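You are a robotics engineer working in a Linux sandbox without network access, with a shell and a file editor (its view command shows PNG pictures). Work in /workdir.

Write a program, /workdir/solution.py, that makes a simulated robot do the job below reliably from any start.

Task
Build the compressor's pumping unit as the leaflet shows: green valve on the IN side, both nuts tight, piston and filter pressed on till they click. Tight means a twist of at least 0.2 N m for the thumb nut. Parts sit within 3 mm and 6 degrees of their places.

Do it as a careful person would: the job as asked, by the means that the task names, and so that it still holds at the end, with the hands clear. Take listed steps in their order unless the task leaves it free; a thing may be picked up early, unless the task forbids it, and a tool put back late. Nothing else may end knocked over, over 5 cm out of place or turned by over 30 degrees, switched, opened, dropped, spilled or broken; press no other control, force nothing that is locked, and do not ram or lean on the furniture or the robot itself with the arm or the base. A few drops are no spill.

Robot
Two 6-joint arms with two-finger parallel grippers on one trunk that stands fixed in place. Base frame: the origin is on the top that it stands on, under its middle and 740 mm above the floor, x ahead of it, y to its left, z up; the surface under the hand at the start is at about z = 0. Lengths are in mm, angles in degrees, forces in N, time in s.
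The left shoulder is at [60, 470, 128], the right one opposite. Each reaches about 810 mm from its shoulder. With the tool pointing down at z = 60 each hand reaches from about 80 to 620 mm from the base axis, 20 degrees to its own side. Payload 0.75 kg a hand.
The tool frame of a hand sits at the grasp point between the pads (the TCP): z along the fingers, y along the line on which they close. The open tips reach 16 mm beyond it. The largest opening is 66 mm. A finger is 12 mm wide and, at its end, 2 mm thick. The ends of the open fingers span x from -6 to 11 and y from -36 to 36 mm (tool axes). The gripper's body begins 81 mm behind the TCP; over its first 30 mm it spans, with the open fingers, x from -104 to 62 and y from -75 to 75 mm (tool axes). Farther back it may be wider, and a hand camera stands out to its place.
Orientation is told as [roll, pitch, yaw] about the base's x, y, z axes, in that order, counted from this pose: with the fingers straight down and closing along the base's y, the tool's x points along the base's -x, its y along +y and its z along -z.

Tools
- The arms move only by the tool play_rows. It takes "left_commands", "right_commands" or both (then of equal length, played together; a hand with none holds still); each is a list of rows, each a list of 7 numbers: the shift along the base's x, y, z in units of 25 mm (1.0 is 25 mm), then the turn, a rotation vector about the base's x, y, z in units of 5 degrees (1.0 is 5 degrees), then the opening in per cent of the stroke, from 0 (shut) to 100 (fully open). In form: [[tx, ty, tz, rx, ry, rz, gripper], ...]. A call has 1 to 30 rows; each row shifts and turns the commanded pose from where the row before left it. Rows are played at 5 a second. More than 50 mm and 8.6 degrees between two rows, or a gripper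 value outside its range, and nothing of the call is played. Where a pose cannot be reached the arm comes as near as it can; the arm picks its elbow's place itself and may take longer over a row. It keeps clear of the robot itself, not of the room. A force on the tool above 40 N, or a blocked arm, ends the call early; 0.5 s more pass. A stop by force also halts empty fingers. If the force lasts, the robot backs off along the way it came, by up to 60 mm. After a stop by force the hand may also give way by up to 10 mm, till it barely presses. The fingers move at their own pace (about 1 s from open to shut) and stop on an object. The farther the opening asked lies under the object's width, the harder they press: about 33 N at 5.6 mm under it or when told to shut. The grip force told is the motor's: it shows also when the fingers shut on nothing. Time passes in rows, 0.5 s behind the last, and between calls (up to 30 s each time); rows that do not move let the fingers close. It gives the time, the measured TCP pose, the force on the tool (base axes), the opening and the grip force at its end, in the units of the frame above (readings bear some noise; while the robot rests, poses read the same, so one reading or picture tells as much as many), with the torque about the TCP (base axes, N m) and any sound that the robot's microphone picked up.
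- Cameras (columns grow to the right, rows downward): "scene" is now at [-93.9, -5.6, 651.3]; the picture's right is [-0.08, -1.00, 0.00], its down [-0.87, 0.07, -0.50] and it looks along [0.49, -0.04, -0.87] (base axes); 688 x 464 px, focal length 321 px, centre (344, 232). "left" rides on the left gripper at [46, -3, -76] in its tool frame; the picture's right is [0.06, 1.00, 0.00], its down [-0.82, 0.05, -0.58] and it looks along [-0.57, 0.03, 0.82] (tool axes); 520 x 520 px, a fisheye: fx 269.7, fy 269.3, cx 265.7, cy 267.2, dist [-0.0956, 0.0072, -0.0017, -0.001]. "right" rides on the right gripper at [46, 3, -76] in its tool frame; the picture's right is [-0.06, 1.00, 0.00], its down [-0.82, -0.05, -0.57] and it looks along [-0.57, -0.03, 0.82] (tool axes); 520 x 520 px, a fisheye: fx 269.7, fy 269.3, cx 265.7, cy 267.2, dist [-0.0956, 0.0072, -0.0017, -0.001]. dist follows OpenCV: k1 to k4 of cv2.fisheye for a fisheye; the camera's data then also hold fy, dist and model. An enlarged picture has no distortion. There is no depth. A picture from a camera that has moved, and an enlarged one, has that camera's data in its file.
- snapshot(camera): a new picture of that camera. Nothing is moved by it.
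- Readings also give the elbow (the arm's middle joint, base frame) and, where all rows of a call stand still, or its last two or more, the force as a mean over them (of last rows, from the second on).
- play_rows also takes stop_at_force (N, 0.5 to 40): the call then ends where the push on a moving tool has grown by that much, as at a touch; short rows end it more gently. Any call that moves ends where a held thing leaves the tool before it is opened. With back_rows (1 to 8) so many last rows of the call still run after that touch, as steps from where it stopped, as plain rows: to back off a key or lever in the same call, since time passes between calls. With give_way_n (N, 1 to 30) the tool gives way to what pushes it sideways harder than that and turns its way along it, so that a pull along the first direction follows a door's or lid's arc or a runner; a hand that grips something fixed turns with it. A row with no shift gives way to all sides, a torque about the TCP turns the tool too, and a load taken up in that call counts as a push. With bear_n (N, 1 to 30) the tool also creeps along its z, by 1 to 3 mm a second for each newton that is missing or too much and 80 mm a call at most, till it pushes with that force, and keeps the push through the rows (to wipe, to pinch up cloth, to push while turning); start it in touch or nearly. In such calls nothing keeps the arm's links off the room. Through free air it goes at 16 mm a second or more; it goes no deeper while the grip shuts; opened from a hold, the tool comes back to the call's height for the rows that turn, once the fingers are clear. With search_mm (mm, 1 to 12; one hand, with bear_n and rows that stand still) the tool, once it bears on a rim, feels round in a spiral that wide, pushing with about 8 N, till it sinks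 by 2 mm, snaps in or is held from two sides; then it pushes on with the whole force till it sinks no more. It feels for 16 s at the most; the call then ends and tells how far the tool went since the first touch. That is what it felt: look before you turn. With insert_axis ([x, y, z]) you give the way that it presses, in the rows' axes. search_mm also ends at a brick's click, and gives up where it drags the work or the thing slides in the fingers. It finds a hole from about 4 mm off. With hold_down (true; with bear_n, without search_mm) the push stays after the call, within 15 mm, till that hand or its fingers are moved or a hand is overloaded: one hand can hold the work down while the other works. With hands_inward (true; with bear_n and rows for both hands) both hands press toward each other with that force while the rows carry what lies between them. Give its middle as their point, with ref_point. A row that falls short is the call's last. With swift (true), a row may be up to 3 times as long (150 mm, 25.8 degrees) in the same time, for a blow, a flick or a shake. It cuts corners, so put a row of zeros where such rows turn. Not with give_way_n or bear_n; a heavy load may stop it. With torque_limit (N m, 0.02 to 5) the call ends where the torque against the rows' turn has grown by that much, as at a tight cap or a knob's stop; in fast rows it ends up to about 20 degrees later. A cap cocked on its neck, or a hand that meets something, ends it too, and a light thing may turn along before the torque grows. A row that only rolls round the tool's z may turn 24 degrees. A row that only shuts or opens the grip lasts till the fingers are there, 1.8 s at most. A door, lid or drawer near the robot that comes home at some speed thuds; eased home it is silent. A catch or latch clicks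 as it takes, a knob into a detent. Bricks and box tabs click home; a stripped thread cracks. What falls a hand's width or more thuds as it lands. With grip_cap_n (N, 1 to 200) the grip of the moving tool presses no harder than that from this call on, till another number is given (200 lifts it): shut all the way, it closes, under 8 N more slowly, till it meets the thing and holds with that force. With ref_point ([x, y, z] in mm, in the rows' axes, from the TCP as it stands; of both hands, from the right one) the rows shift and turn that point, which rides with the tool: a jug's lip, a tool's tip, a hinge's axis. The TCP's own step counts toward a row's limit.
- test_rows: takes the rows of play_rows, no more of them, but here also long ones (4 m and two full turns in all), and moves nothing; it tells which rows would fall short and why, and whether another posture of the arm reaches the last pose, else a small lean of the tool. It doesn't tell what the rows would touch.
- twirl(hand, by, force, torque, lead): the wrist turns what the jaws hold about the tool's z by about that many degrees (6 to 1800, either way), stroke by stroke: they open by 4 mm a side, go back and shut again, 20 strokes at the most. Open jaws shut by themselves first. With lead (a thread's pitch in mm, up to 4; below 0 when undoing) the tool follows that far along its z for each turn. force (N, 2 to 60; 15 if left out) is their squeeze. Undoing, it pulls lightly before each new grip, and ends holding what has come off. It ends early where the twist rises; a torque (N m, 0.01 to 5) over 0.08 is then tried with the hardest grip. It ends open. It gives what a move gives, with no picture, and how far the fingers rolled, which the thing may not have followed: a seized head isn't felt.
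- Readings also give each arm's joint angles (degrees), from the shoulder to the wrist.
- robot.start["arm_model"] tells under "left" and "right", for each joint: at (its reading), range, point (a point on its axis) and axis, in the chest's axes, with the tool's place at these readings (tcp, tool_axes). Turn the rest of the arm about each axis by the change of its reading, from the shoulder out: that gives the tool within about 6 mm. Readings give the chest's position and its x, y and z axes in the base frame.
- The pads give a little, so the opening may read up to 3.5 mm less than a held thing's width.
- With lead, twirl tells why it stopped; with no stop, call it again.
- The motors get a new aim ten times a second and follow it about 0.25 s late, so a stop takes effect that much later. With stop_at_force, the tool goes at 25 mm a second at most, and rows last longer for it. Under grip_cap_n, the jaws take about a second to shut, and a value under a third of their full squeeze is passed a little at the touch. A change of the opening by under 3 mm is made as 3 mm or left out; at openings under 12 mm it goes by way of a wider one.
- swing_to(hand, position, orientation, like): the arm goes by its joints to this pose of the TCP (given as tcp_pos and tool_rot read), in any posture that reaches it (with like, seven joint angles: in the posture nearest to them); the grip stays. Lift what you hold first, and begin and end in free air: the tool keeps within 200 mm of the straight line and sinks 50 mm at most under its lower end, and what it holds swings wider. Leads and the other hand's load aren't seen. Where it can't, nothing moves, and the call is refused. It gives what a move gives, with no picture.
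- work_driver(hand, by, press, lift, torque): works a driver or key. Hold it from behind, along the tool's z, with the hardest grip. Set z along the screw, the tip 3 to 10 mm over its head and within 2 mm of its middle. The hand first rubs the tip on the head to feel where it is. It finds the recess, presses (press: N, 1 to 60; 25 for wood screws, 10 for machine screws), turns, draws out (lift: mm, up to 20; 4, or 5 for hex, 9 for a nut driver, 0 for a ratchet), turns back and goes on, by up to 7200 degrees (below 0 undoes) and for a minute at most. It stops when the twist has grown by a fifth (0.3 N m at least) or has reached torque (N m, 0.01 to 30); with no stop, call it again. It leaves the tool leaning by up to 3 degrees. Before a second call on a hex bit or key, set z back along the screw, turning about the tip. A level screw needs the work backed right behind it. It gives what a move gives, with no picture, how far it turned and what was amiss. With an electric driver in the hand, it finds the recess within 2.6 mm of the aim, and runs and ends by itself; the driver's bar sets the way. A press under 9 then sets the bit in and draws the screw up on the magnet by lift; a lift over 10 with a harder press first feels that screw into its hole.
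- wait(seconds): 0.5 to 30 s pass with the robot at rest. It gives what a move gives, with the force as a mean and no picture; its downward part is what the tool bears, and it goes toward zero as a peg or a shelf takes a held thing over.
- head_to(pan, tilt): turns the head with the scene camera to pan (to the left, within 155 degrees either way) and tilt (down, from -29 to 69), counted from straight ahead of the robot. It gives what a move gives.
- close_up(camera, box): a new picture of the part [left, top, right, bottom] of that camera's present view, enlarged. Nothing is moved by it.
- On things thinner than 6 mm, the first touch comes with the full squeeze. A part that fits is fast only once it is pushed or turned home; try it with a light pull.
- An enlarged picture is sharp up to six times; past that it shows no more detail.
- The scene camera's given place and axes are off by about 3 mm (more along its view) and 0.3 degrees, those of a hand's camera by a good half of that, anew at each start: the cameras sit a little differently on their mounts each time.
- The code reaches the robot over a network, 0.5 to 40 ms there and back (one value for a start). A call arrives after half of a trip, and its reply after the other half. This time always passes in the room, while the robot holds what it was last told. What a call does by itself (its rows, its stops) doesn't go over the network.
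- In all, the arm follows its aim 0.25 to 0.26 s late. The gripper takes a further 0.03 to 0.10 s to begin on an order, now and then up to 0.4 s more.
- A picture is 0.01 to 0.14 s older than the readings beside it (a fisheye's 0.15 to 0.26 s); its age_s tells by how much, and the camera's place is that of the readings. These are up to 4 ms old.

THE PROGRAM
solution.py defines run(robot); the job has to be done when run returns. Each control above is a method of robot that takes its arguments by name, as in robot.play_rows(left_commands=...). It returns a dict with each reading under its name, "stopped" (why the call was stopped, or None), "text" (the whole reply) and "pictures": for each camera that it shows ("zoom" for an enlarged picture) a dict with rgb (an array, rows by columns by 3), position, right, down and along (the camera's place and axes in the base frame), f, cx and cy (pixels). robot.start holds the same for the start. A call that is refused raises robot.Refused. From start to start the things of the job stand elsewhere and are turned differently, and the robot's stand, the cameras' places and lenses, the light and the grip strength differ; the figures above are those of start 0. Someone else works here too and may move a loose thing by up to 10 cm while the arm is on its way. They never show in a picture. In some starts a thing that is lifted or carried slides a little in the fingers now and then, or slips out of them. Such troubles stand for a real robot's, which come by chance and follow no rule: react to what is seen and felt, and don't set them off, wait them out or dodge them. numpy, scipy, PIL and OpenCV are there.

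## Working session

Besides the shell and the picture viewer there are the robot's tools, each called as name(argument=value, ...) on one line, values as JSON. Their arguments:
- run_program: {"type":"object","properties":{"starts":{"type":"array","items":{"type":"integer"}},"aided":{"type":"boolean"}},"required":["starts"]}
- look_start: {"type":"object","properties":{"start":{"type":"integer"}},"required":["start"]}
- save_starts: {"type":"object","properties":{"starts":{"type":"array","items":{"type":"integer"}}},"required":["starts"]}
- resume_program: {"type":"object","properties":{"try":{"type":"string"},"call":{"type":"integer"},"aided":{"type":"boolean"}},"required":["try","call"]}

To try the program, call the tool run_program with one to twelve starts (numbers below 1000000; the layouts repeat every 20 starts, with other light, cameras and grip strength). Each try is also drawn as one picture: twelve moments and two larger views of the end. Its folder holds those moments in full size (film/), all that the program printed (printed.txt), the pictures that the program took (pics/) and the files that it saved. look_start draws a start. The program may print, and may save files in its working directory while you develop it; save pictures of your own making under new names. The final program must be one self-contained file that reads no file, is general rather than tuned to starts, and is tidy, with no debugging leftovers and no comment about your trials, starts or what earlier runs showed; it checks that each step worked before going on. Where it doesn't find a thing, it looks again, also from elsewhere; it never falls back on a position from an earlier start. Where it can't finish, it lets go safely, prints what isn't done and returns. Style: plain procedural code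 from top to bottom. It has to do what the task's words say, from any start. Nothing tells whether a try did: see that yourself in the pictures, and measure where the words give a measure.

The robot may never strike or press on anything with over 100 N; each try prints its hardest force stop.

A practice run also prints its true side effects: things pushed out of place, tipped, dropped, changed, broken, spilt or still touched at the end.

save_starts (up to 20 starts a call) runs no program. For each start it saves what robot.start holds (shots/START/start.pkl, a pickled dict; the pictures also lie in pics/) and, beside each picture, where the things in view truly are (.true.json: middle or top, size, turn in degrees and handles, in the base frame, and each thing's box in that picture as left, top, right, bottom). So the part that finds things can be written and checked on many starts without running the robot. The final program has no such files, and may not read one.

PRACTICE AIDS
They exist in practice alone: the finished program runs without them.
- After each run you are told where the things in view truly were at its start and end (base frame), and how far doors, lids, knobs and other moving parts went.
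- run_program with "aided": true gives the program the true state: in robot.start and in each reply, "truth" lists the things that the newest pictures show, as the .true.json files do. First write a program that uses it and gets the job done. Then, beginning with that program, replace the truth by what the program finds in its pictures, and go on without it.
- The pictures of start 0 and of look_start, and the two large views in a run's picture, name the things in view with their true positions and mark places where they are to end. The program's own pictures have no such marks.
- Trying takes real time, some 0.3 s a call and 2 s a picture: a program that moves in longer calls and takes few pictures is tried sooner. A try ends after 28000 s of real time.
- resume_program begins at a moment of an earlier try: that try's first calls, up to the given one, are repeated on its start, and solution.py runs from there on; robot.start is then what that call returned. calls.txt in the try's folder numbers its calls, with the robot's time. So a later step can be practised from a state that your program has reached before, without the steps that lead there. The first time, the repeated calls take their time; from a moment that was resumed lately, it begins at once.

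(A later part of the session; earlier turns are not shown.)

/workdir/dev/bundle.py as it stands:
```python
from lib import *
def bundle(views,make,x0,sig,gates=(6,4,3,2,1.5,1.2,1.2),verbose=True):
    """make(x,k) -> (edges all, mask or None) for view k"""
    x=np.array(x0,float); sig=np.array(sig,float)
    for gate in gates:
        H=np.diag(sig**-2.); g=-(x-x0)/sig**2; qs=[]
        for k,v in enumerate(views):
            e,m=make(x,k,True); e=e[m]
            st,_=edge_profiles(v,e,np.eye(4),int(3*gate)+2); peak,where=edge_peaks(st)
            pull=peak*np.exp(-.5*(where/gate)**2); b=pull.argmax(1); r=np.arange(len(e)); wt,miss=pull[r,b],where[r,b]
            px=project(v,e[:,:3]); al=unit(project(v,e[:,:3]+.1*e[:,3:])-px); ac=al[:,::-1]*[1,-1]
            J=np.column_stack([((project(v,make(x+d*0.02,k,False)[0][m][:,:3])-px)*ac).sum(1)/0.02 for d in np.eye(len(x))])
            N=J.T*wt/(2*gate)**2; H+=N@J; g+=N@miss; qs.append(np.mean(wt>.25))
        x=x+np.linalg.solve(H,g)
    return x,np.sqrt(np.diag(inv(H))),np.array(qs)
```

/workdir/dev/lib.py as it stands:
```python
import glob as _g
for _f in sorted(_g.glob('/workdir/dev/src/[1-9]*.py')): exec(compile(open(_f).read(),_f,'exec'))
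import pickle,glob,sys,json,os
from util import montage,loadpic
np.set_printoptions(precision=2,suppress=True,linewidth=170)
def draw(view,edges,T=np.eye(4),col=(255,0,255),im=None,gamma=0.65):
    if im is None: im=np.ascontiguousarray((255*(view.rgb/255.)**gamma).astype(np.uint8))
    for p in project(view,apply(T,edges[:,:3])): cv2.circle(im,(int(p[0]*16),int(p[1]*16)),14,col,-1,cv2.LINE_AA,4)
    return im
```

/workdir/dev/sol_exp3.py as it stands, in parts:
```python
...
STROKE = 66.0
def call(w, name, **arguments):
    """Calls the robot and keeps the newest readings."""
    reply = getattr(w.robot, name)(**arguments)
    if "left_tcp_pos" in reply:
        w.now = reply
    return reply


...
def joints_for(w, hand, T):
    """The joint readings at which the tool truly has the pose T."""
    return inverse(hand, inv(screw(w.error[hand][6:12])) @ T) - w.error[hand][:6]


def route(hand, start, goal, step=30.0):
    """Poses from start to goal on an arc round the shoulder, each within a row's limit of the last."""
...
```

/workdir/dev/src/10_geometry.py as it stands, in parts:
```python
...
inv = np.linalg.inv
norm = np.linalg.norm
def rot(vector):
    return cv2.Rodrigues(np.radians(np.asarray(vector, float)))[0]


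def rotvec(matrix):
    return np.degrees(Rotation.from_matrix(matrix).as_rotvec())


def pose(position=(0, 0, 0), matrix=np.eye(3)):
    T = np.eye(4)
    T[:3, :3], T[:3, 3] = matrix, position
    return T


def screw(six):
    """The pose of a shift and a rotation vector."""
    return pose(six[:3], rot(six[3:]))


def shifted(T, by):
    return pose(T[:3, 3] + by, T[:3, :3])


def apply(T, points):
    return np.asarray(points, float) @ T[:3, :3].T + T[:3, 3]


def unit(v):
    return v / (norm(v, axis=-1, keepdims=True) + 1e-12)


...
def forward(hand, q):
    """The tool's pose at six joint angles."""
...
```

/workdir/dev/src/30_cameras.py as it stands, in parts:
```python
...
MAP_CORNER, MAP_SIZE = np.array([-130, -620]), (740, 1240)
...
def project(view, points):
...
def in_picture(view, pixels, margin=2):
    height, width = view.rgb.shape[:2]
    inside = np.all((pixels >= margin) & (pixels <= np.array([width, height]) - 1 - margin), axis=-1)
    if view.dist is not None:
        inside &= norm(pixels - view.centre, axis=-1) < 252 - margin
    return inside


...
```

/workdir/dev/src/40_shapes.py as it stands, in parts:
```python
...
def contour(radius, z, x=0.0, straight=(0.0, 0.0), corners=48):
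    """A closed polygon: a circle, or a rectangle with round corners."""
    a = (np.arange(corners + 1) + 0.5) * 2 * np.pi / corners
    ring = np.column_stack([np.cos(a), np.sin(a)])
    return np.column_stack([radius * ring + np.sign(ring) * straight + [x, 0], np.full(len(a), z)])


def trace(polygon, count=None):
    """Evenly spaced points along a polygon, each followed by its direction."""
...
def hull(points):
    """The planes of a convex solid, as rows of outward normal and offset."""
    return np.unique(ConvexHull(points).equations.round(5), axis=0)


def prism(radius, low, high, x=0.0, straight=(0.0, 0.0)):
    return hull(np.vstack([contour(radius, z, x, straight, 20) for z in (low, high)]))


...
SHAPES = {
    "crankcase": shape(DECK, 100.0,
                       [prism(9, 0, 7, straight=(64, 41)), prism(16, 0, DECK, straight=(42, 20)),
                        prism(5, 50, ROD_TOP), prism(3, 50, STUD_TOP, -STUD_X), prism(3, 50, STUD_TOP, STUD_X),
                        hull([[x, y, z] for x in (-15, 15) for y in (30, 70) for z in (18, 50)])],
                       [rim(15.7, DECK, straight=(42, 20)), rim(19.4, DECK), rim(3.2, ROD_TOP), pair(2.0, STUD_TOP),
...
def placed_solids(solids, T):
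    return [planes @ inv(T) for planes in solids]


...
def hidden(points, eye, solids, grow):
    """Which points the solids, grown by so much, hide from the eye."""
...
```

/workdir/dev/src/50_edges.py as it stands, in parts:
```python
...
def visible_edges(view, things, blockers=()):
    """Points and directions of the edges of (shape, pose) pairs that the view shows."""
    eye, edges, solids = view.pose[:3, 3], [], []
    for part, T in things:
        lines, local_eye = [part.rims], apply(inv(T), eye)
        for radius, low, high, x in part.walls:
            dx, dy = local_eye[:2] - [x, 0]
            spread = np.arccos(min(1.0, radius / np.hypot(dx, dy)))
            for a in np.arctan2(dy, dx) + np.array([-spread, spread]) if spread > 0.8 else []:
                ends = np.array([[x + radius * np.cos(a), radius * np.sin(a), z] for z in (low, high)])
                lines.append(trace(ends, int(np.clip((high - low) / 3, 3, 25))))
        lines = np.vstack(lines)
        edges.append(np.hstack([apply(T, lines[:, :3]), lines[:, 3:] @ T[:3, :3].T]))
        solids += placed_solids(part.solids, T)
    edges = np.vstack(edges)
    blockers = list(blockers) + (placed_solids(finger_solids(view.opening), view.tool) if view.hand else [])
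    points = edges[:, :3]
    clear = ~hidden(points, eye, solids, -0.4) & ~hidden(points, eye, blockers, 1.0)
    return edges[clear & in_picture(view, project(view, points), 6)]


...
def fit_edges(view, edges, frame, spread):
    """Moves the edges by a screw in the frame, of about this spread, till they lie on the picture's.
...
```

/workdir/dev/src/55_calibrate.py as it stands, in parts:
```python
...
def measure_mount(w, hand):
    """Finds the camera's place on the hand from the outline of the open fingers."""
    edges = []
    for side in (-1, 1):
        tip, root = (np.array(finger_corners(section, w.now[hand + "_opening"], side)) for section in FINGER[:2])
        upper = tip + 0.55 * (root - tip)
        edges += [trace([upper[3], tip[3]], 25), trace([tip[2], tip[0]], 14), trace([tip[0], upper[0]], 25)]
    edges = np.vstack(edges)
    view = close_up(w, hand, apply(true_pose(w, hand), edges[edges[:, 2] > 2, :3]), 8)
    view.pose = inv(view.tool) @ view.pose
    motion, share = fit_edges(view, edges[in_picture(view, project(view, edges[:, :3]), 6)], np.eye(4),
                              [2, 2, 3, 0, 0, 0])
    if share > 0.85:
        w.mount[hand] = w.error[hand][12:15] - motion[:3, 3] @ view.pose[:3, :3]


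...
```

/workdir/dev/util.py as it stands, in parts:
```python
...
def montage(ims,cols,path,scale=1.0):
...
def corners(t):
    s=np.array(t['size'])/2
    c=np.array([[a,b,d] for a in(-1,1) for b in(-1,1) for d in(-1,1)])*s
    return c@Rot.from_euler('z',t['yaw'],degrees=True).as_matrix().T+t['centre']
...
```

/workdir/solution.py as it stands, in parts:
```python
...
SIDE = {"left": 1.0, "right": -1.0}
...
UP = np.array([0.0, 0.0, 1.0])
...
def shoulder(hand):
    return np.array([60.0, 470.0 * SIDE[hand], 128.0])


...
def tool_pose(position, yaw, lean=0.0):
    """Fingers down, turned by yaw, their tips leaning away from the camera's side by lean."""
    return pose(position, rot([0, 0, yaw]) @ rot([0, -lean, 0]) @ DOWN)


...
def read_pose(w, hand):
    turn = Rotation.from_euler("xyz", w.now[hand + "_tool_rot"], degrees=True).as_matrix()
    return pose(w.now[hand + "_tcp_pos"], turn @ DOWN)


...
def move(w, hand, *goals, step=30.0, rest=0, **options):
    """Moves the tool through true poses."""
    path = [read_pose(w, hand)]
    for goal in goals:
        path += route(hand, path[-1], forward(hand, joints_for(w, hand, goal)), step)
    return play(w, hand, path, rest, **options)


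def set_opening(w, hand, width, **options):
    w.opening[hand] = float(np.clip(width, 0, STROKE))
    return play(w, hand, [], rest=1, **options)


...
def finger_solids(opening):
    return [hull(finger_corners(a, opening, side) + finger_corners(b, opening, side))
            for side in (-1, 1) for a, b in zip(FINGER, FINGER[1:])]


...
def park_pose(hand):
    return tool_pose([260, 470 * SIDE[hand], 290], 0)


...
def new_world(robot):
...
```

View /tmp/m.png

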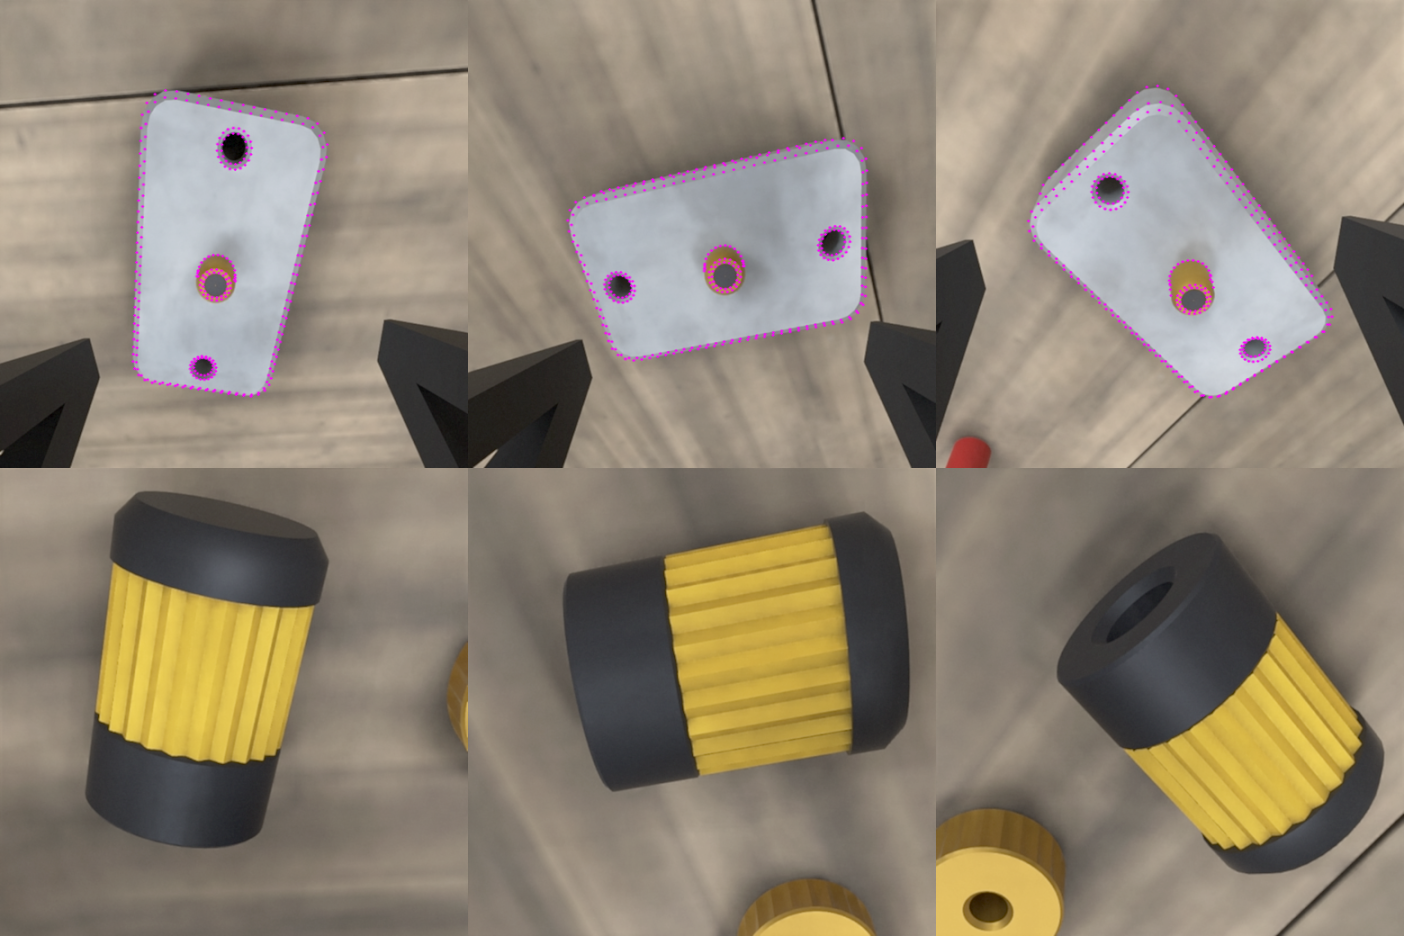

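```bash
cd /workdir/dev; cat > t1.py <<'E'
from bundle import *
V,err,flat=pickle.load(open('../runs/009_start0/log.pkl','rb'))
V2,_,_,_=pickle.load(open('../runs/010_start2/log.pkl','rb'))
def gv(v,sc=1.005):
    n,h,z,wide,found=v
    z.pose=found@inv(wide.given)@z.given; z.pose[:3,3]*=sc
    z.hand=None
    return z
def generic(views,build,names,x0,sig,gates=(8,6,5,4,3,2,1.5,1.2,1.2)):
    nv=len(views); n=len(x0)
    def mk(x,k,vis):
        T,solids,rims,walls=build(*x[:n]); T=shifted(T,np.r_[x[n+2*k:n+2*k+2],0])
        v=views[k]; lines=list(rims); le=apply(inv(T),v.pose[:3,3])
        for radius,low,high,xx in walls:
            dx,dy=le[:2]-[xx,0]; sp=np.arccos(min(1,radius/np.hypot(dx,dy)))
            for a in np.arctan2(dy,dx)+np.array([-sp,sp]):
                lines.append(trace(np.array([[xx+radius*np.cos(a),radius*np.sin(a),z] for z in(low,high)]),15))
        l=np.vstack(lines); e=np.hstack([apply(T,l[:,:3]),l[:,3:]@T[:3,:3].T])
        if not vis: return e,None
        return e,~hidden(e[:,:3],v.pose[:3,3],placed_solids(solids,T),-.4)&in_picture(v,project(v,e[:,:3]),6)
    x,sd,q=bundle(views,mk,np.r_[x0,np.zeros(2*nv)],np.r_[sig,np.full(2*nv,.3)],gates=gates)
    print('; '.join('%s %.2f(%.2f)'%t for t in zip(names.split(),x,sd)),q)
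    return [draw(v,mk(x,k,True)[0][mk(x,k,True)[1]]) for k,v in enumerate(views)]
C=lambda r,z,x=0,st=(0,0),n=60: trace(contour(r,z,x,st),n)
def head(X,Y,yaw,hl,hw,cr,ins,zc,r1,r2,z2,n1,n2,n3):
    st=(hl-cr,hw-cr)
    return pose([X,Y,0],rot([0,0,yaw])),[hull(np.vstack([contour(cr,0,0,st),contour(cr,zc,0,st),contour(cr-ins,24,0,st)])),prism(n3,20,36)],[C(cr-ins,24,0,st,120),C(cr,zc,0,st,120),C(cr,.5,0,st,120),C(r1,24,34,n=24),C(r1,24,-34,n=24),C(r2,z2,34,n=24),C(r2,z2,-34,n=24),C(n1,36,n=20),C(n2,36,n=20),C(n3,24.1,n=24)],[(n3,24,34,0)]
ims=generic([gv(V[i]) for i in(28,29,30)],head,'x y yaw hl hw cr ins zc r1 r2 z2 n1 n2 n3',[199.6,-338.2,-12.5,44,26,8,2.2,21.8,4.8,3.6,22.8,3.7,4.6,6],[2,2,2,1,1,2,1,1,.5,.5,.5,.5,.5,.5],gates=(4,3,2,1.5,1.2,1.2))
def filt(X,Y,yaw,r0,z1,z2,r2,z3,r4,hole):
    T=pose([X,Y,15],rot([0,0,yaw])@rot([0,89,0]))@pose([0,0,-22])
    return T,[prism(r0,0,z2),hull(np.vstack([contour(r2,z2),contour(r2,z3),contour(r4,44)]))],[C(r0,.8),C(r0,z1),C(r2,z2),C(r4,44),C(hole,0)],[(r0,1,z1,0),(r2,z2,z3,0)]
views=[gv(V[i]) for i in(34,35,36)]
best=None
for yaw in range(0,360,10):
    T=pose([199,-86,15],rot([0,0,yaw])@rot([0,89,0]))@pose([0,0,-22]); F=pose([199,-86,15])
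    q=0
    for v in views:
        M,qq=fit_edges(v,visible_edges(v,[(SHAPES['filter'],T)]),F,[3,3,.1,0,0,5]); q+=qq
    if best is None or q>best[0]: best=(q,apply(M@T,[0,0,22]),yaw+rotvec(M[:3,:3])[2])
print(best)
ims+=generic(views,filt,'x y yaw r0 z1 z2 r2 z3 r4 hole',[*best[1][:2],best[2],14.5,13,35,15.5,41,12.5,7],[2,2,3,1,2,2,1,2,2,1],gates=(16,12,8,6,4,3,2,2))
montage(ims,3,'/tmp/m.png',0.8)
def plate(X,Y,yaw,hl,hw,cr,r1,r2,r3):
    st=(hl-cr,hw-cr)
    return pose([X,Y,0],rot([0,0,yaw])),[prism(cr,0,10,0,st)],[C(cr-.6,10,0,st,120),C(cr,.5,0,st,120),C(r1,10,34,n=24),C(r1,10,-34,n=24),C(r2,10,11.5,n=40),C(r2,10,-11.5,n=40)],[]
v=gv(V2[11],1); T=pose([156,148,0],rot([0,0,59])); M,q=fit_edges(v,visible_edges(v,[(SHAPES['valve plate'],T)]),T,[3,3,.1,0,0,3]); print(q,(M@T)[:3,3])
Image=__import__('PIL.Image').Image
Image.fromarray(draw(v,visible_edges(v,[(SHAPES['valve plate'],M@T)]))).save('/tmp/p.png')
E
python3 t1.py
```

```text
x 199.56(0.18); y -338.18(0.17); yaw -12.55(0.06); hl 44.20(0.07); hw 26.16(0.05); cr 9.55(0.21); ins 2.05(0.06); zc 21.74(0.19); r1 4.68(0.06); r2 3.61(0.06); z2 22.96(0.20); n1 3.40(0.08); n2 4.83(0.09); n3 5.93(0.06) [0.91 0.86 0.96]
(2.0215840155999247, array([196.83, -88.66,  14.99]), np.float64(165.75339622853133))
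x 196.78(0.18); y -88.12(0.18); yaw 166.14(0.10); r0 14.98(0.04); z1 14.08(0.08); z2 36.03(0.07); r2 15.45(0.05); z3 41.00(2.00); r4 13.13(0.12); hole 7.69(0.15) [0.98 0.91 0.91]
0.9094827586206896 [155.56 149.66   0.09]
```

View /tmp/m.png

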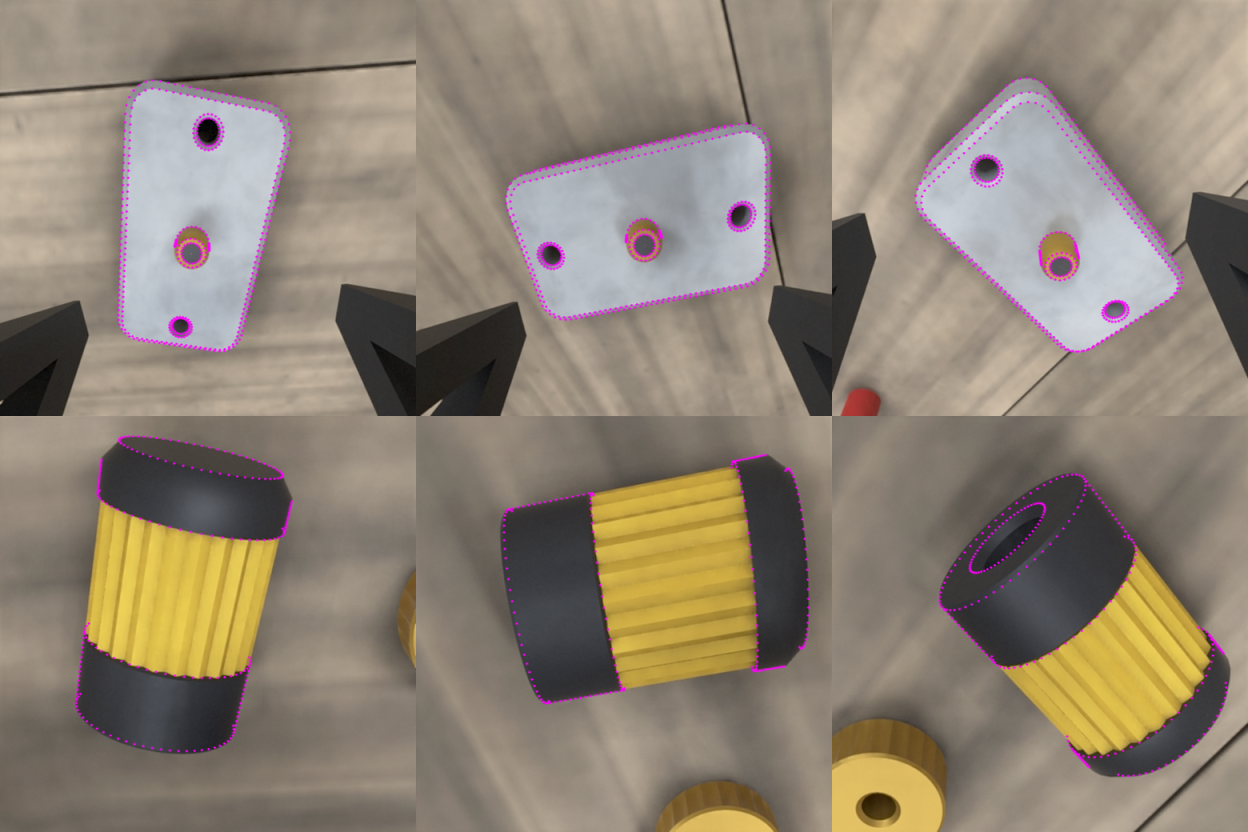

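View /tmp/p.png

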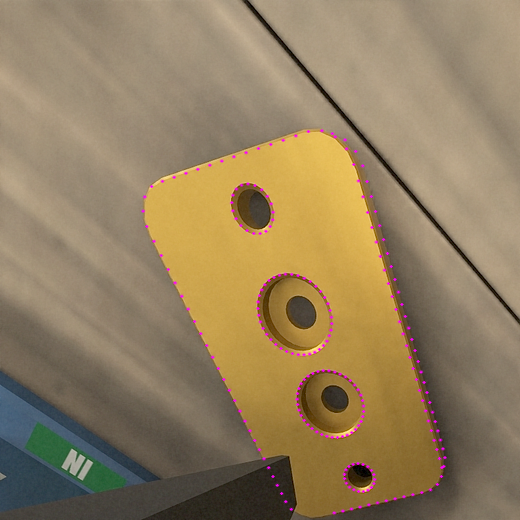

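```bash
cd /workdir/dev; cat > src/40_shapes.py <<'E'
# ---------------------------------------------------------------- shapes
# A part's frame stands at the middle of its foot, z up, x along its length. A shape has convex
# lumps (as corners and as planes), rims (edges that show in pictures) and round walls.

STUD_X, STUD_TOP, DECK, ROD_TOP, POCKET_X = 34.0, 162.0, 66.0, 86.6, 11.5
BLOCK = (35.0, 17.0)


def contour(radius, z, x=0.0, straight=(0.0, 0.0), corners=48):
    """A closed polygon: a circle, or a rectangle with round corners."""
    a = (np.arange(corners + 1) + 0.5) * 2 * np.pi / corners
    ring = np.column_stack([np.cos(a), np.sin(a)])
    return np.column_stack([radius * ring + np.sign(ring) * straight + [x, 0], np.full(len(a), z)])


def trace(polygon, count=None):
    """Evenly spaced points along a polygon, each followed by its direction."""
    along = np.r_[0, np.cumsum(norm(np.diff(polygon, axis=0), axis=1))]
    count = count or int(np.clip(along[-1] / 1.5, 16, 90))
    marks = (np.arange(count) + 0.5) / count * along[-1]
    before, at, after = (np.column_stack([np.interp(marks + d, along, c) for c in np.transpose(polygon)])
                         for d in (-0.3, 0, 0.3))
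    return np.hstack([at, unit(after - before)])


def rim(radius, z, x=0.0, straight=(0.0, 0.0)):
    return trace(contour(radius, z, x, straight))


def pair(radius, z, x=STUD_X):
    return np.vstack([rim(radius, z, -x), rim(radius, z, x)])


def prism(radius, low, high, x=0.0, straight=(0.0, 0.0)):
    return np.vstack([contour(radius, z, x, straight, 20) for z in (low, high)])


def box(xs, ys, zs):
    return np.array([[x, y, z] for z in zs for x in xs for y in ys], float)


def hull(corners):
    """The planes of a convex lump, as rows of outward normal and offset."""
    return np.unique(ConvexHull(corners).equations.round(5), axis=0)


def shape(height, width, grip, lumps, rims, walls=(), length=None):
    """grip is the height at which the fingers take the part."""
    return SimpleNamespace(height=height, width=width, length=length or width, round=length is None, grip=grip,
                           lumps=lumps, solids=[hull(lump) for lump in lumps], rims=np.vstack(rims), walls=walls)


def cylinder(radius, height, grip, rims):
    return shape(height, 2 * radius, grip, [prism(radius, 0, height)], rims + [rim(radius, 0.8)],
                 [(radius, 1, height - 1.5, 0)])


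def block(height, grip, rims, lumps=(), walls=()):
    return shape(height, 52.0, grip, [prism(9, 0, height, straight=BLOCK), *lumps],
                 rims + [rim(9, 0.6, straight=BLOCK)], walls, length=88.0)


VALVE = cylinder(8, 20, 14, [rim(2, 20), rim(5.5, 20), rim(7, 20), rim(8, 19)])
SHAPES = {
    "crankcase": shape(DECK, 100.0, 0,
                       [prism(9, 0, 7, straight=(64, 41)), prism(16, 0, DECK, straight=(42, 20)),
                        prism(5, 50, ROD_TOP), prism(3, 50, STUD_TOP, -STUD_X), prism(3, 50, STUD_TOP, STUD_X),
                        box((-15, 15), (30, 70), (18, 50))],
                       [rim(15.7, DECK, straight=(42, 20)), rim(19.4, DECK), rim(3.2, ROD_TOP), pair(2.0, STUD_TOP),
                        rim(9, 6.6, straight=(64, 41))],
                       [(5, DECK, ROD_TOP - 3, 0), (3, DECK, STUD_TOP - 2, -STUD_X), (3, DECK, STUD_TOP - 2, STUD_X)],
                       length=146.0),
    "piston": cylinder(15.5, 28, 16, [rim(14.3, 28), rim(15.5, 26.8)]),
    "liner": cylinder(19, 50, 36, [rim(16, 48.8), rim(17.1, 50), rim(18, 50), rim(19, 49)]),
    "finned cylinder": block(46, 30, [rim(8.5, 46, straight=BLOCK), rim(20.8, 46), rim(19.5, 44.7), pair(5.1, 46),
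                                      pair(3.6, 44.5)]),
    "valve plate": block(10, 5, [rim(8.4, 10, straight=BLOCK), pair(9.2, 10, POCKET_X), pair(4.6, 10)]),
    "green valve": VALVE,
    "red valve": VALVE,
    "head": block(24, 12, [rim(7, 24, straight=BLOCK), rim(9, 22, straight=BLOCK), pair(4.7, 24), pair(3.6, 23),
                           rim(3.4, 36), rim(4.8, 36), rim(6, 24.1)], [prism(6, 20, 36)], [(6, 24, 34, 0)]),
    "spacer": cylinder(8, 8, 4, [rim(4.55, 8), rim(7.4, 8), rim(8, 7.4)]),
    "nut": cylinder(13, 13, 6, [rim(3.3, 12), rim(4.4, 13), rim(12.4, 13), rim(13, 12.4)]),
    "filter": shape(44, 30.0, 26, [prism(15, 0, 41), prism(13, 36, 44)],
                    [rim(7.7, 0), rim(15, 0.8), rim(15, 14), rim(15.5, 36), rim(13.1, 44)],
                    [(15, 1, 14, 0), (14.8, 14, 36, 0), (15.5, 36, 41, 0)]),
}

# A finger's cross-sections in the tool's frame: z, x from and to, and y from and to beyond the opening.
FINGER = [(16.0, -1.8, 8.1, 0.0, 2.15), (-38.0, -21.2, 21.1, 5.4, 19.4), (-81.0, -26.0, 31.0, 6.0, 24.0)]
PALM = [box((-104, 62), (-76, 76), (-81, -111)), box((-30, 30), (-102, 102), (-88, -125)),
        box((28, 64), (-22, 22), (-68, -111)), box((-45, 45), (-45, 45), (-111, -240))]


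def finger_corners(section, opening, side):
    z, *span = section
    return box(span[:2], side * (opening / 2 + np.array(span[2:])), [z])


def finger_lumps(opening):
    return [np.vstack([finger_corners(a, opening, side), finger_corners(b, opening, side)])
            for side in (-1, 1) for a, b in zip(FINGER, FINGER[1:])]


def placed_solids(solids, T):
    return [planes @ inv(T) for planes in solids]


def hidden(points, eye, solids, grow):
    """Which points the solids, grown by so much, hide from the eye."""
    out = np.zeros(len(points), bool)
    for planes in solids:
        here = points @ planes[:, :3].T + planes[:, 3] - grow
        there = planes[:, :3] @ eye + planes[:, 3] - grow
        t = here / (here - there + 1e-12)
        enter = np.where(here > 0, np.where(there > 0, 2.0, t), 0.0).max(1)
        leave = np.where((here <= 0) & (there > 0), t, 1.0).min(1)
        out |= (leave - enter) * norm(eye - points, axis=1) > (3.0 if grow < 0 else 0.0)
    return out


E
python3 - <<'E'
p='src/50_edges.py'; s=open(p).read()
s=s.replace('''    blockers = list(blockers) + (placed_solids(finger_solids(view.opening), view.tool) if view.hand else [])
''','''    fingers = [hull(apply(view.tool, lump)) for lump in finger_lumps(view.opening)] if view.hand else []
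''').replace("~hidden(points, eye, blockers, 1.0)","~hidden(points, eye, [*blockers, *fingers], 1.0)")
open(p,'w').write(s)
p='src/55_calibrate.py'; s=open(p).read()
s=s.replace('tip, root = (np.array(finger_corners(section, w.now[hand + "_opening"], side)) for section in FINGER[:2])','tip, root = (finger_corners(section, w.now[hand + "_opening"], side) for section in FINGER[:2])')
open(p,'w').write(s)
E
python3 - <<'E'
import pickle
L=pickle.load(open('layouts.pkl','rb'))
for s in L:
    print(s,[(t['centre'][:2],t['yaw'],t['size']) for t in L[s] if t['name']=='leaflet'][:1],[t['centre'][:2] for t in L[s] if 'crank' in t['name']], [t['name'] for t in L[s] if t['name'].split()[-1] not in 'liner cylinder plate valve head spacer piston nut filter crankcase leaflet'.split()])
E
```

```text
0 [([626.0, 60.0], -97.0, [420.0, 193.0, 265.0])] [[330.0, 30.0]] []
1 [([605.0, 98.0], -97.0, [420.0, 193.0, 265.0])] [[280.0, 80.0]] []
2 [([574.0, -41.0], -87.0, [420.0, 193.0, 265.0])] [[280.0, 80.0]] []
3 [([576.0, 172.0], -92.0, [420.0, 193.0, 265.0])] [[280.0, 80.0]] []
4 [([452.0, 52.0], -96.0, [420.0, 193.0, 265.0])] [[130.0, 30.0]] []
5 [([540.0, -36.0], -87.0, [420.0, 193.0, 265.0])] [[230.0, -20.0]] []
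6 [([520.0, -11.0], -95.0, [420.0, 193.0, 265.0])] [[230.0, -20.0]] []
7 [([587.0, 100.0], -85.0, [420.0, 193.0, 265.0])] [[280.0, -20.0]] []
8 [([652.0, -26.0], -89.0, [420.0, 193.0, 265.0])] [[330.0, 30.0]] []
9 [([521.0, 15.0], -92.0, [420.0, 193.0, 265.0])] [[230.0, -70.0]] []
10 [] [] ['regulator bonnet', 'pressure gauge', 'wooden stand']
11 [([666.0, 52.0], -89.0, [420.0, 193.0, 265.0])] [[330.0, 30.0]] []
12 [] [] []
13 [([604.0, 18.0], -88.0, [420.0, 193.0, 265.0])] [[280.0, 30.0]] []
14 [([648.0, -26.0], -86.0, [420.0, 193.0, 265.0])] [[330.0, 30.0]] []
15 [([550.0, -52.0], -81.0, [420.0, 193.0, 265.0])] [[230.0, 30.0]] []
16 [] [[180.0, -20.0]] []
17 [([601.0, 153.0], -88.0, [420.0, 193.0, 265.0])] [[280.0, 80.0]] []
18 [] [] ['regulator bonnet', 'pressure gauge', 'wooden stand']
19 [([487.0, 116.0], -84.0, [420.0, 193.0, 265.0])] [[180.0, -20.0]] []
```

```bash
cd /workdir/dev; python3 - <<'E'
from util import *
import pickle
L=pickle.load(open('layouts.pkl','rb'))
for s in (10,12,16,18): print(s,[(t['name'],t['centre'][:2]) for t in L[s]])
montage([f'../shots/{s}/pics/000_scene.png' if os.path.exists(f'../shots/{s}/pics/000_scene.png') else glob.glob(f'../shots/{s}/pics/*scene.png')[0] for s in (10,12,16,18)],2,'/tmp/m.png')
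E
```

```text
10 [('cylinder liner', [256.0, 205.0]), ('finned cylinder', [319.0, 16.0]), ('valve plate', [172.0, 132.0]), ('inlet valve', [394.0, -170.0]), ('outlet valve', [301.0, -344.0]), ('cylinder head', [428.0, -409.0]), ('black spacer', [205.0, -461.0]), ('black spacer', [408.0, -12.0]), ('piston', [44.0, 187.0]), ('thumb nut', [173.0, -391.0]), ('thumb nut', [304.0, -404.0]), ('intake filter', [112.0, -70.0]), ('regulator bonnet', [305.0, 520.0]), ('pressure gauge', [190.0, 523.0]), ('wooden stand', [190.0, 575.0])]
12 [('cylinder liner', [340.0, 179.0]), ('finned cylinder', [34.0, 152.0]), ('valve plate', [306.0, 14.0]), ('inlet valve', [72.0, -225.0]), ('outlet valve', [236.0, -330.0]), ('cylinder head', [193.0, -175.0]), ('black spacer', [312.0, -329.0]), ('black spacer', [127.0, -271.0]), ('piston', [177.0, 224.0]), ('thumb nut', [72.0, -37.0]), ('thumb nut', [42.0, -104.0]), ('intake filter', [315.0, -167.0])]
16 [('cylinder liner', [323.0, 9.0]), ('finned cylinder', [251.0, 224.0]), ('valve plate', [47.0, 313.0]), ('inlet valve', [295.0, -266.0]), ('outlet valve', [245.0, -187.0]), ('cylinder head', [179.0, -220.0]), ('black spacer', [71.0, -181.0]), ('black spacer', [267.0, -19.0]), ('piston', [157.0, 229.0]), ('thumb nut', [151.0, -374.0]), ('thumb nut', [-48.0, -273.0]), ('intake filter', [2.0, -138.0]), ('pump crankcase', [180.0, -20.0])]
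18 [('cylinder liner', [84.0, 37.0]), ('finned cylinder', [93.0, 185.0]), ('valve plate', [231.0, 248.0]), ('inlet valve', [254.0, 0.0]), ('outlet valve', [339.0, -258.0]), ('cylinder head', [236.0, -521.0]), ('black spacer', [391.0, -375.0]), ('black spacer', [259.0, -430.0]), ('piston', [338.0, 2.0]), ('thumb nut', [313.0, -301.0]), ('thumb nut', [351.0, -167.0]), ('intake filter', [174.0, -390.0]), ('regulator bonnet', [305.0, 520.0]), ('pressure gauge', [190.0, 523.0]), ('wooden stand', [190.0, 575.0])]
```

View /tmp/m.png

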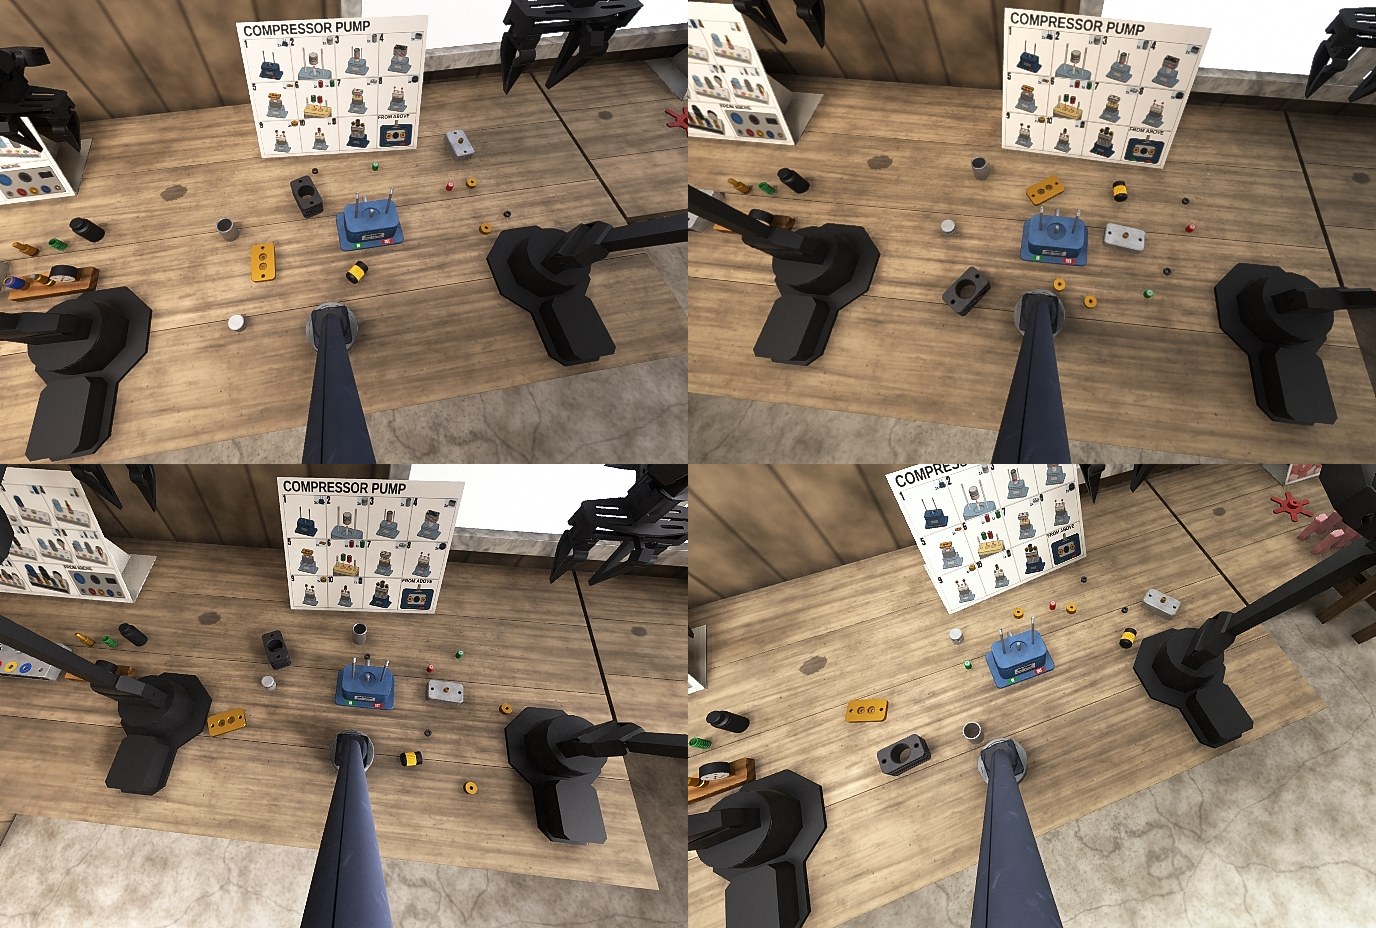

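```bash
cd /workdir; cat > dev/exp6.py <<'E'
import pickle,re
def run(robot):
    w=new_world(robot)
    for hand in SIDE: move(w,hand,park_pose(hand))
    h='right'
    def test(op,*goals):
        path=[read_pose(w,h)]+list(goals)
        rows=[[float(v) for v in [*(B[:3, 3] - A[:3, 3]) / 25, *rotvec(B[:3, :3] @ A[:3, :3].T) / 5, op]] for A,B in zip(path,path[1:])]
        return robot.test_rows(right_commands=rows)['text']
    out=[]
    for op in (100,40):
      set_opening(w,h,op*.66)
      for az in (0,25,50):
        for yaw,lean in ((0,0),(90,0),(160,0),(0,-15),(0,-30),(160,15),(160,35)):
            d=rot([0,0,az])@[1,0,0]; c=shoulder(h)*[1,1,0]+18*UP
            t=test(op,tool_pose(c+d*260+100*UP,az+yaw/2),*[tool_pose(c+d*r,az+yaw,lean) for r in np.arange(220,60,-10)]); out.append(('base',op,az,yaw,lean,t))
      for az in (-60,-30,0,25):
        for yaw,lean in ((0,-38),(180,38),(180,50)):
            d=rot([0,0,az])@[1,0,0]; c=18*UP
            t=test(op,tool_pose([260,-200,150],yaw/2),*[tool_pose(c+d*r,yaw-13,lean) for r in np.arange(220,20,-10)]); out.append(('mast',op,az,yaw,lean,t))
    for k,op,az,yaw,lean,t in out:
        m=re.search(r'\(row (\d+): (.*?); short by ([\d.]+) mm and ([\d.]+)',t)
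        print(k[0],op,az,yaw,lean,'%s%.0f'%('' if 'body' in m[2] else m[2],220-10*(int(m[1])-2)+float(m[3])) if m else 'ok',end=' | ')
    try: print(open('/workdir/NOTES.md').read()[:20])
    except Exception as e: print(e)
E
cat dev/src/[1-9]*.py dev/exp6.py > solution.py
```

```text
(no output)
```

run_program(starts=[10], aided=true)

```text
start 10: the program ran to its end; ended at 7 s after 70 calls; force stops 0; side effects: none; picture: runs/015_start10/film.png
truly, at the start (base frame, mm): cylinder liner middle [256.0, 205.0, 25.0], turned -145.0 degrees; finned cylinder middle [319.0, 16.0, 23.0], turned -163.0 degrees; valve plate middle [172.0, 132.0, 5.0], turned -1.0 degrees; inlet valve middle [394.0, -170.0, 10.0], turned -18.0 degrees; outlet valve middle [301.0, -344.0, 10.0], turned -114.0 degrees; cylinder head middle [428.0, -409.0, 18.0], turned -176.0 degrees; black spacer middle [205.0, -461.0, 4.0], turned 4.0 degrees; black spacer middle [408.0, -12.0, 4.0], turned -22.0 degrees; piston middle [44.0, 187.0, 14.0], turned 105.0 degrees; thumb nut middle [173.0, -391.0, 7.0], turned -83.0 degrees; thumb nut middle [304.0, -404.0, 7.0], turned 107.0 degrees; intake filter middle [112.0, -70.0, 15.0], turned -50.0 degrees; regulator bonnet middle [305.0, 520.0, 32.0], turned -90.0 degrees; pressure gauge middle [190.0, 523.0, 43.0], turned -90.0 degrees; valve plunger middle [280.0, 650.0, 25.0], turned -90.0 degrees; wooden stand middle [190.0, 575.0, 11.0], turned -90.0 degrees
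truly, at the end (base frame, mm): cylinder liner middle [256.0, 205.0, 25.0], turned -145.0 degrees; finned cylinder middle [319.0, 16.0, 23.0], turned -163.0 degrees; valve plate middle [172.0, 132.0, 5.0], turned -1.0 degrees; inlet valve middle [394.0, -170.0, 10.0], turned -18.0 degrees; outlet valve middle [301.0, -344.0, 10.0], turned -114.0 degrees; cylinder head middle [428.0, -409.0, 18.0], turned -176.0 degrees; black spacer middle [205.0, -461.0, 4.0], turned 4.0 degrees; black spacer middle [408.0, -12.0, 4.0], turned -22.0 degrees; piston middle [44.0, 187.0, 14.0], turned 105.0 degrees; thumb nut middle [173.0, -391.0, 7.0], turned -83.0 degrees; thumb nut middle [304.0, -404.0, 7.0], turned 107.0 degrees; intake filter middle [112.0, -70.0, 15.0], turned -50.0 degrees; pressure gauge middle [190.0, 523.0, 43.0], turned -90.0 degrees; regulator bonnet middle [305.0, 520.0, 32.0], turned -90.0 degrees; blue coupler middle [190.0, 627.0, 34.0], turned -90.0 degrees; wooden stand middle [190.0, 575.0, 11.0], turned -90.0 degrees
b 100 0 0 0 140 | b 100 0 90 0 174 | b 100 0 160 0 155 | b 100 0 0 -15 126 | b 100 0 0 -30 120 | b 100 0 160 15 139 | b 100 0 160 35 130 | b 100 25 0 0 140 | b 100 25 90 0 178 | b 100 25 160 0 155 | b 100 25 0 -15 126 | b 100 25 0 -30 121 | b 100 25 160 15 130 | b 100 25 160 35 122 | b 100 50 0 0 142 | b 100 50 90 0 177 | b 100 50 160 0 155 | b 100 50 0 -15 128 | b 100 50 0 -30 121 | b 100 50 160 15 139 | b 100 50 160 35 132 | m 100 -60 0 -38 87 | m 100 -60 180 38 84 | m 100 -60 180 50 82 | m 100 -30 0 -38 66 | m 100 -30 180 38 61 | m 100 -30 180 50 59 | m 100 0 0 -38 61 | m 100 0 180 38 55 | m 100 0 180 50 54 | m 100 25 0 -38 81 | m 100 25 180 38 76 | m 100 25 180 50 75 | b 40 0 0 0 142 | b 40 0 90 0 154 | b 40 0 160 0 155 | b 40 0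 0 -15 128 | b 40 0 0 -30 121 | b 40 0 160 15 138 | b 40 0 160 35 125 | b 40 25 0 0 146 | b 40 25 90 0 159 | b 40 25 160 0 156 | b 40 25 0 -15 132 | b 40 25 0 -30 126 | b 40 25 160 15 132 | b 40 25 160 35 125 | b 40 50 0 0 145 | b 40 50 90 0 157 | b 40 50 160 0 156 | b 40 50 0 -15 132 | b 40 50 0 -30 125 | b 40 50 160 15 139 | b 40 50 160 35 129 | m 40 -60 0 -38 76 | m 40 -60 180 38 74 | m 40 -60 180 50 73 | m 40 -30 0 -38 67 | m 40 -30 180 38 63 | m 40 -30 180 50 61 | m 40 0 0 -38 65 | m 40 0 180 38 61 | m 40 0 180 50 60 | m 40 25 0 -38 75 | m 40 25 180 38 72 | m 40 25 180 50 70 | # NOTES (dev only)
D
```

```bash
cd /workdir/dev; cat > src/60_planning.py <<'E'
# ---------------------------------------------------------------- planning
# The room is a map of heights. A part is a namespace of kind, pose and place ("bench", "hand", "pump").

PAD = np.array([1.5, 0.0, 11.0])
MARGINS = {1.5: np.inf, 5.0: 2.0, 11.0: 0.6}
HOVER = 45.0


def easel_lumps(T):
    """The leaning leaflet as steps; its frame stands in the middle of its front edge."""
    return [apply(T, box((z / 2 - 4, 200), (-212, 212), (0, z + 10))) for z in range(0, 270, 10)]


def room(w, without=None):
    """The heights of all that stands on the bench, grown by each of the margins."""
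    lumps = [prism(46, 0, 30), prism(24, 0, 600, -4), *w.furniture]
    for hand in SIDE:
        lumps += [lump + shoulder(hand) * [1, 1, 0] for lump in (prism(106, 0, 22), prism(68, 0, 150))]
    for part in w.parts:
        if part is not without and part.place != "hand":
            lumps += [apply(part.pose, lump) for lump in SHAPES[part.kind].lumps]
    heights = np.full(MAP_SIZE, -100, np.float32)
    for lump in sorted(lumps, key=lambda lump: lump[:, 2].max()):
        outline = cv2.convexHull(np.rint(lump[:, 1::-1] - MAP_CORNER[::-1]).astype(np.int32))
        cv2.fillConvexPoly(heights, outline, float(lump[:, 2].max()))
    return {margin: np.maximum(cv2.dilate(heights, disc(margin)) + margin, 0) for margin in MARGINS}


def disc(radius):
    return cv2.getStructuringElement(cv2.MORPH_ELLIPSE, (2 * int(radius) + 1,) * 2)


def skin(lump, step=7.0):
    """Points all over a lump with a box's eight corners."""
    corners = lump.reshape(2, 2, 2, 3)
    counts = [int(norm(np.diff(corners, axis=k), axis=-1).max() / step) + 2 for k in range(3)]
    weights = [np.linspace([1, 0], [0, 1], n) for n in counts]
    outside = np.ones(counts, bool)
    outside[1:-1, 1:-1, 1:-1] = False
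    return np.einsum("ai,bj,ck,ijkn->abcn", *weights, corners)[outside]


@cache
def hand_points(opening):
    return np.vstack([skin(lump, 5.0) for lump in finger_lumps(opening)] + [skin(lump, 9.0) for lump in PALM])


def clash(heights, points):
    """How far the deepest of the points lies under the heights."""
    cells = np.clip(np.rint(points[:, :2] - MAP_CORNER).astype(int), 0, np.subtract(MAP_SIZE, 1))
    return (heights[cells[:, 0], cells[:, 1]] - points[:, 2]).max()


def strain(w, hand, T):
    """A cost that grows as the joints near their ends, and is infinite past them."""
    q = joints_for(w, hand, T)
    slack = np.array([(75.6 - q[0]) / 3, (q[2] - 24) / 25, (170 - q[2]) / 10, (110 - abs(q[3])) / 40,
                      (124 - q[4]) / 6, (q[4] - 15) / 15, (171 - abs(q[5])) / 30])
    return np.inf if slack.min() < 0 else np.sum(np.maximum(1 - slack, 0) ** 2) + (q[5] / 300) ** 2


def awkwardness(w, hand, T, rise, opening, heights):
    """The cost of bringing the open hand straight down to a pose."""
    cost = strain(w, hand, T)
    cost = cost if cost == np.inf else max(cost, strain(w, hand, shifted(T, rise * UP)))
    if cost < np.inf:
        points = apply(T, hand_points(opening))
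        cost += next((fine for margin, fine in MARGINS.items() if clash(heights[margin], points) > 0), 0.0)
    return cost


def spun(T, angles):
    return [T @ screw([0, 0, 0, 0, 0, angle]) for angle in angles]


def stands(part):
    return part.pose[2, 2] > 0.9


def alike(kind, T):
    """The poses in which a part looks as in this one and a level pair of fingers fits it."""
    return spun(T, range(0, 360, 15) if SHAPES[kind].round and abs(T[2, 2]) > 0.9 else (0, 180))


def lean_of(T):
    return np.degrees(np.arctan2(-T[2, 0], -T[2, 2]))


def grasps(part):
    """Ways to take a part: the tool's pose, and how far off its middle it grips."""
    form = SHAPES[part.kind]
    for T in alike(part.kind, part.pose):
        yaw = np.degrees(np.arctan2(-T[0, 1], T[1, 1]))
        for along in (0,) if form.round else (0, -15, 15, -30, 30):
            point = apply(T, [along, 0, form.grip if stands(part) else form.height / 2])
            for lean in range(-40, 60, 5):
                tool = tool_pose(point, yaw, lean) @ pose(-PAD)
                lowest = apply(tool, finger_corners(FINGER[0], 0, 1))[:, 2].min()
                yield shifted(tool, max(0.0, 1.8 - lowest) * UP), along


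def reach_width(kind):
    return min(STROKE, SHAPES[kind].width + 18)


def release_width(kind):
    return min(STROKE, SHAPES[kind].width + 8)


def best_release(w, hand, kind, held, goals, rise, heights):
    """The cheapest of the goals for a part that is held so, with its cost."""
    costs = [awkwardness(w, hand, goal @ inv(held), rise, release_width(kind), heights) for goal in goals]
    return min(costs), goals[int(np.argmin(costs))]


def robot_allows(w, hand, T):
    """Asks the robot whether the arm keeps clear of its own body on the way down to a pose."""
    goal = forward(hand, joints_for(w, hand, T))
    path = route(hand, read_pose(w, hand), shifted(goal, 2 * HOVER * UP))
    rows = rows_of(w, hand, path[:-1:4] + [shifted(goal, HOVER * UP), goal], read_pose(w, hand))
    return hand + " hand would fall short" not in call(w, "test_rows", **{hand + "_commands": rows})
E
cat src/10_geometry.py | head -8
```

```text
from types import SimpleNamespace

import cv2
import numpy as np
from scipy.ndimage import gaussian_filter1d
from scipy.optimize import least_squares
from scipy.spatial import ConvexHull
from scipy.spatial.transform import Rotation
```

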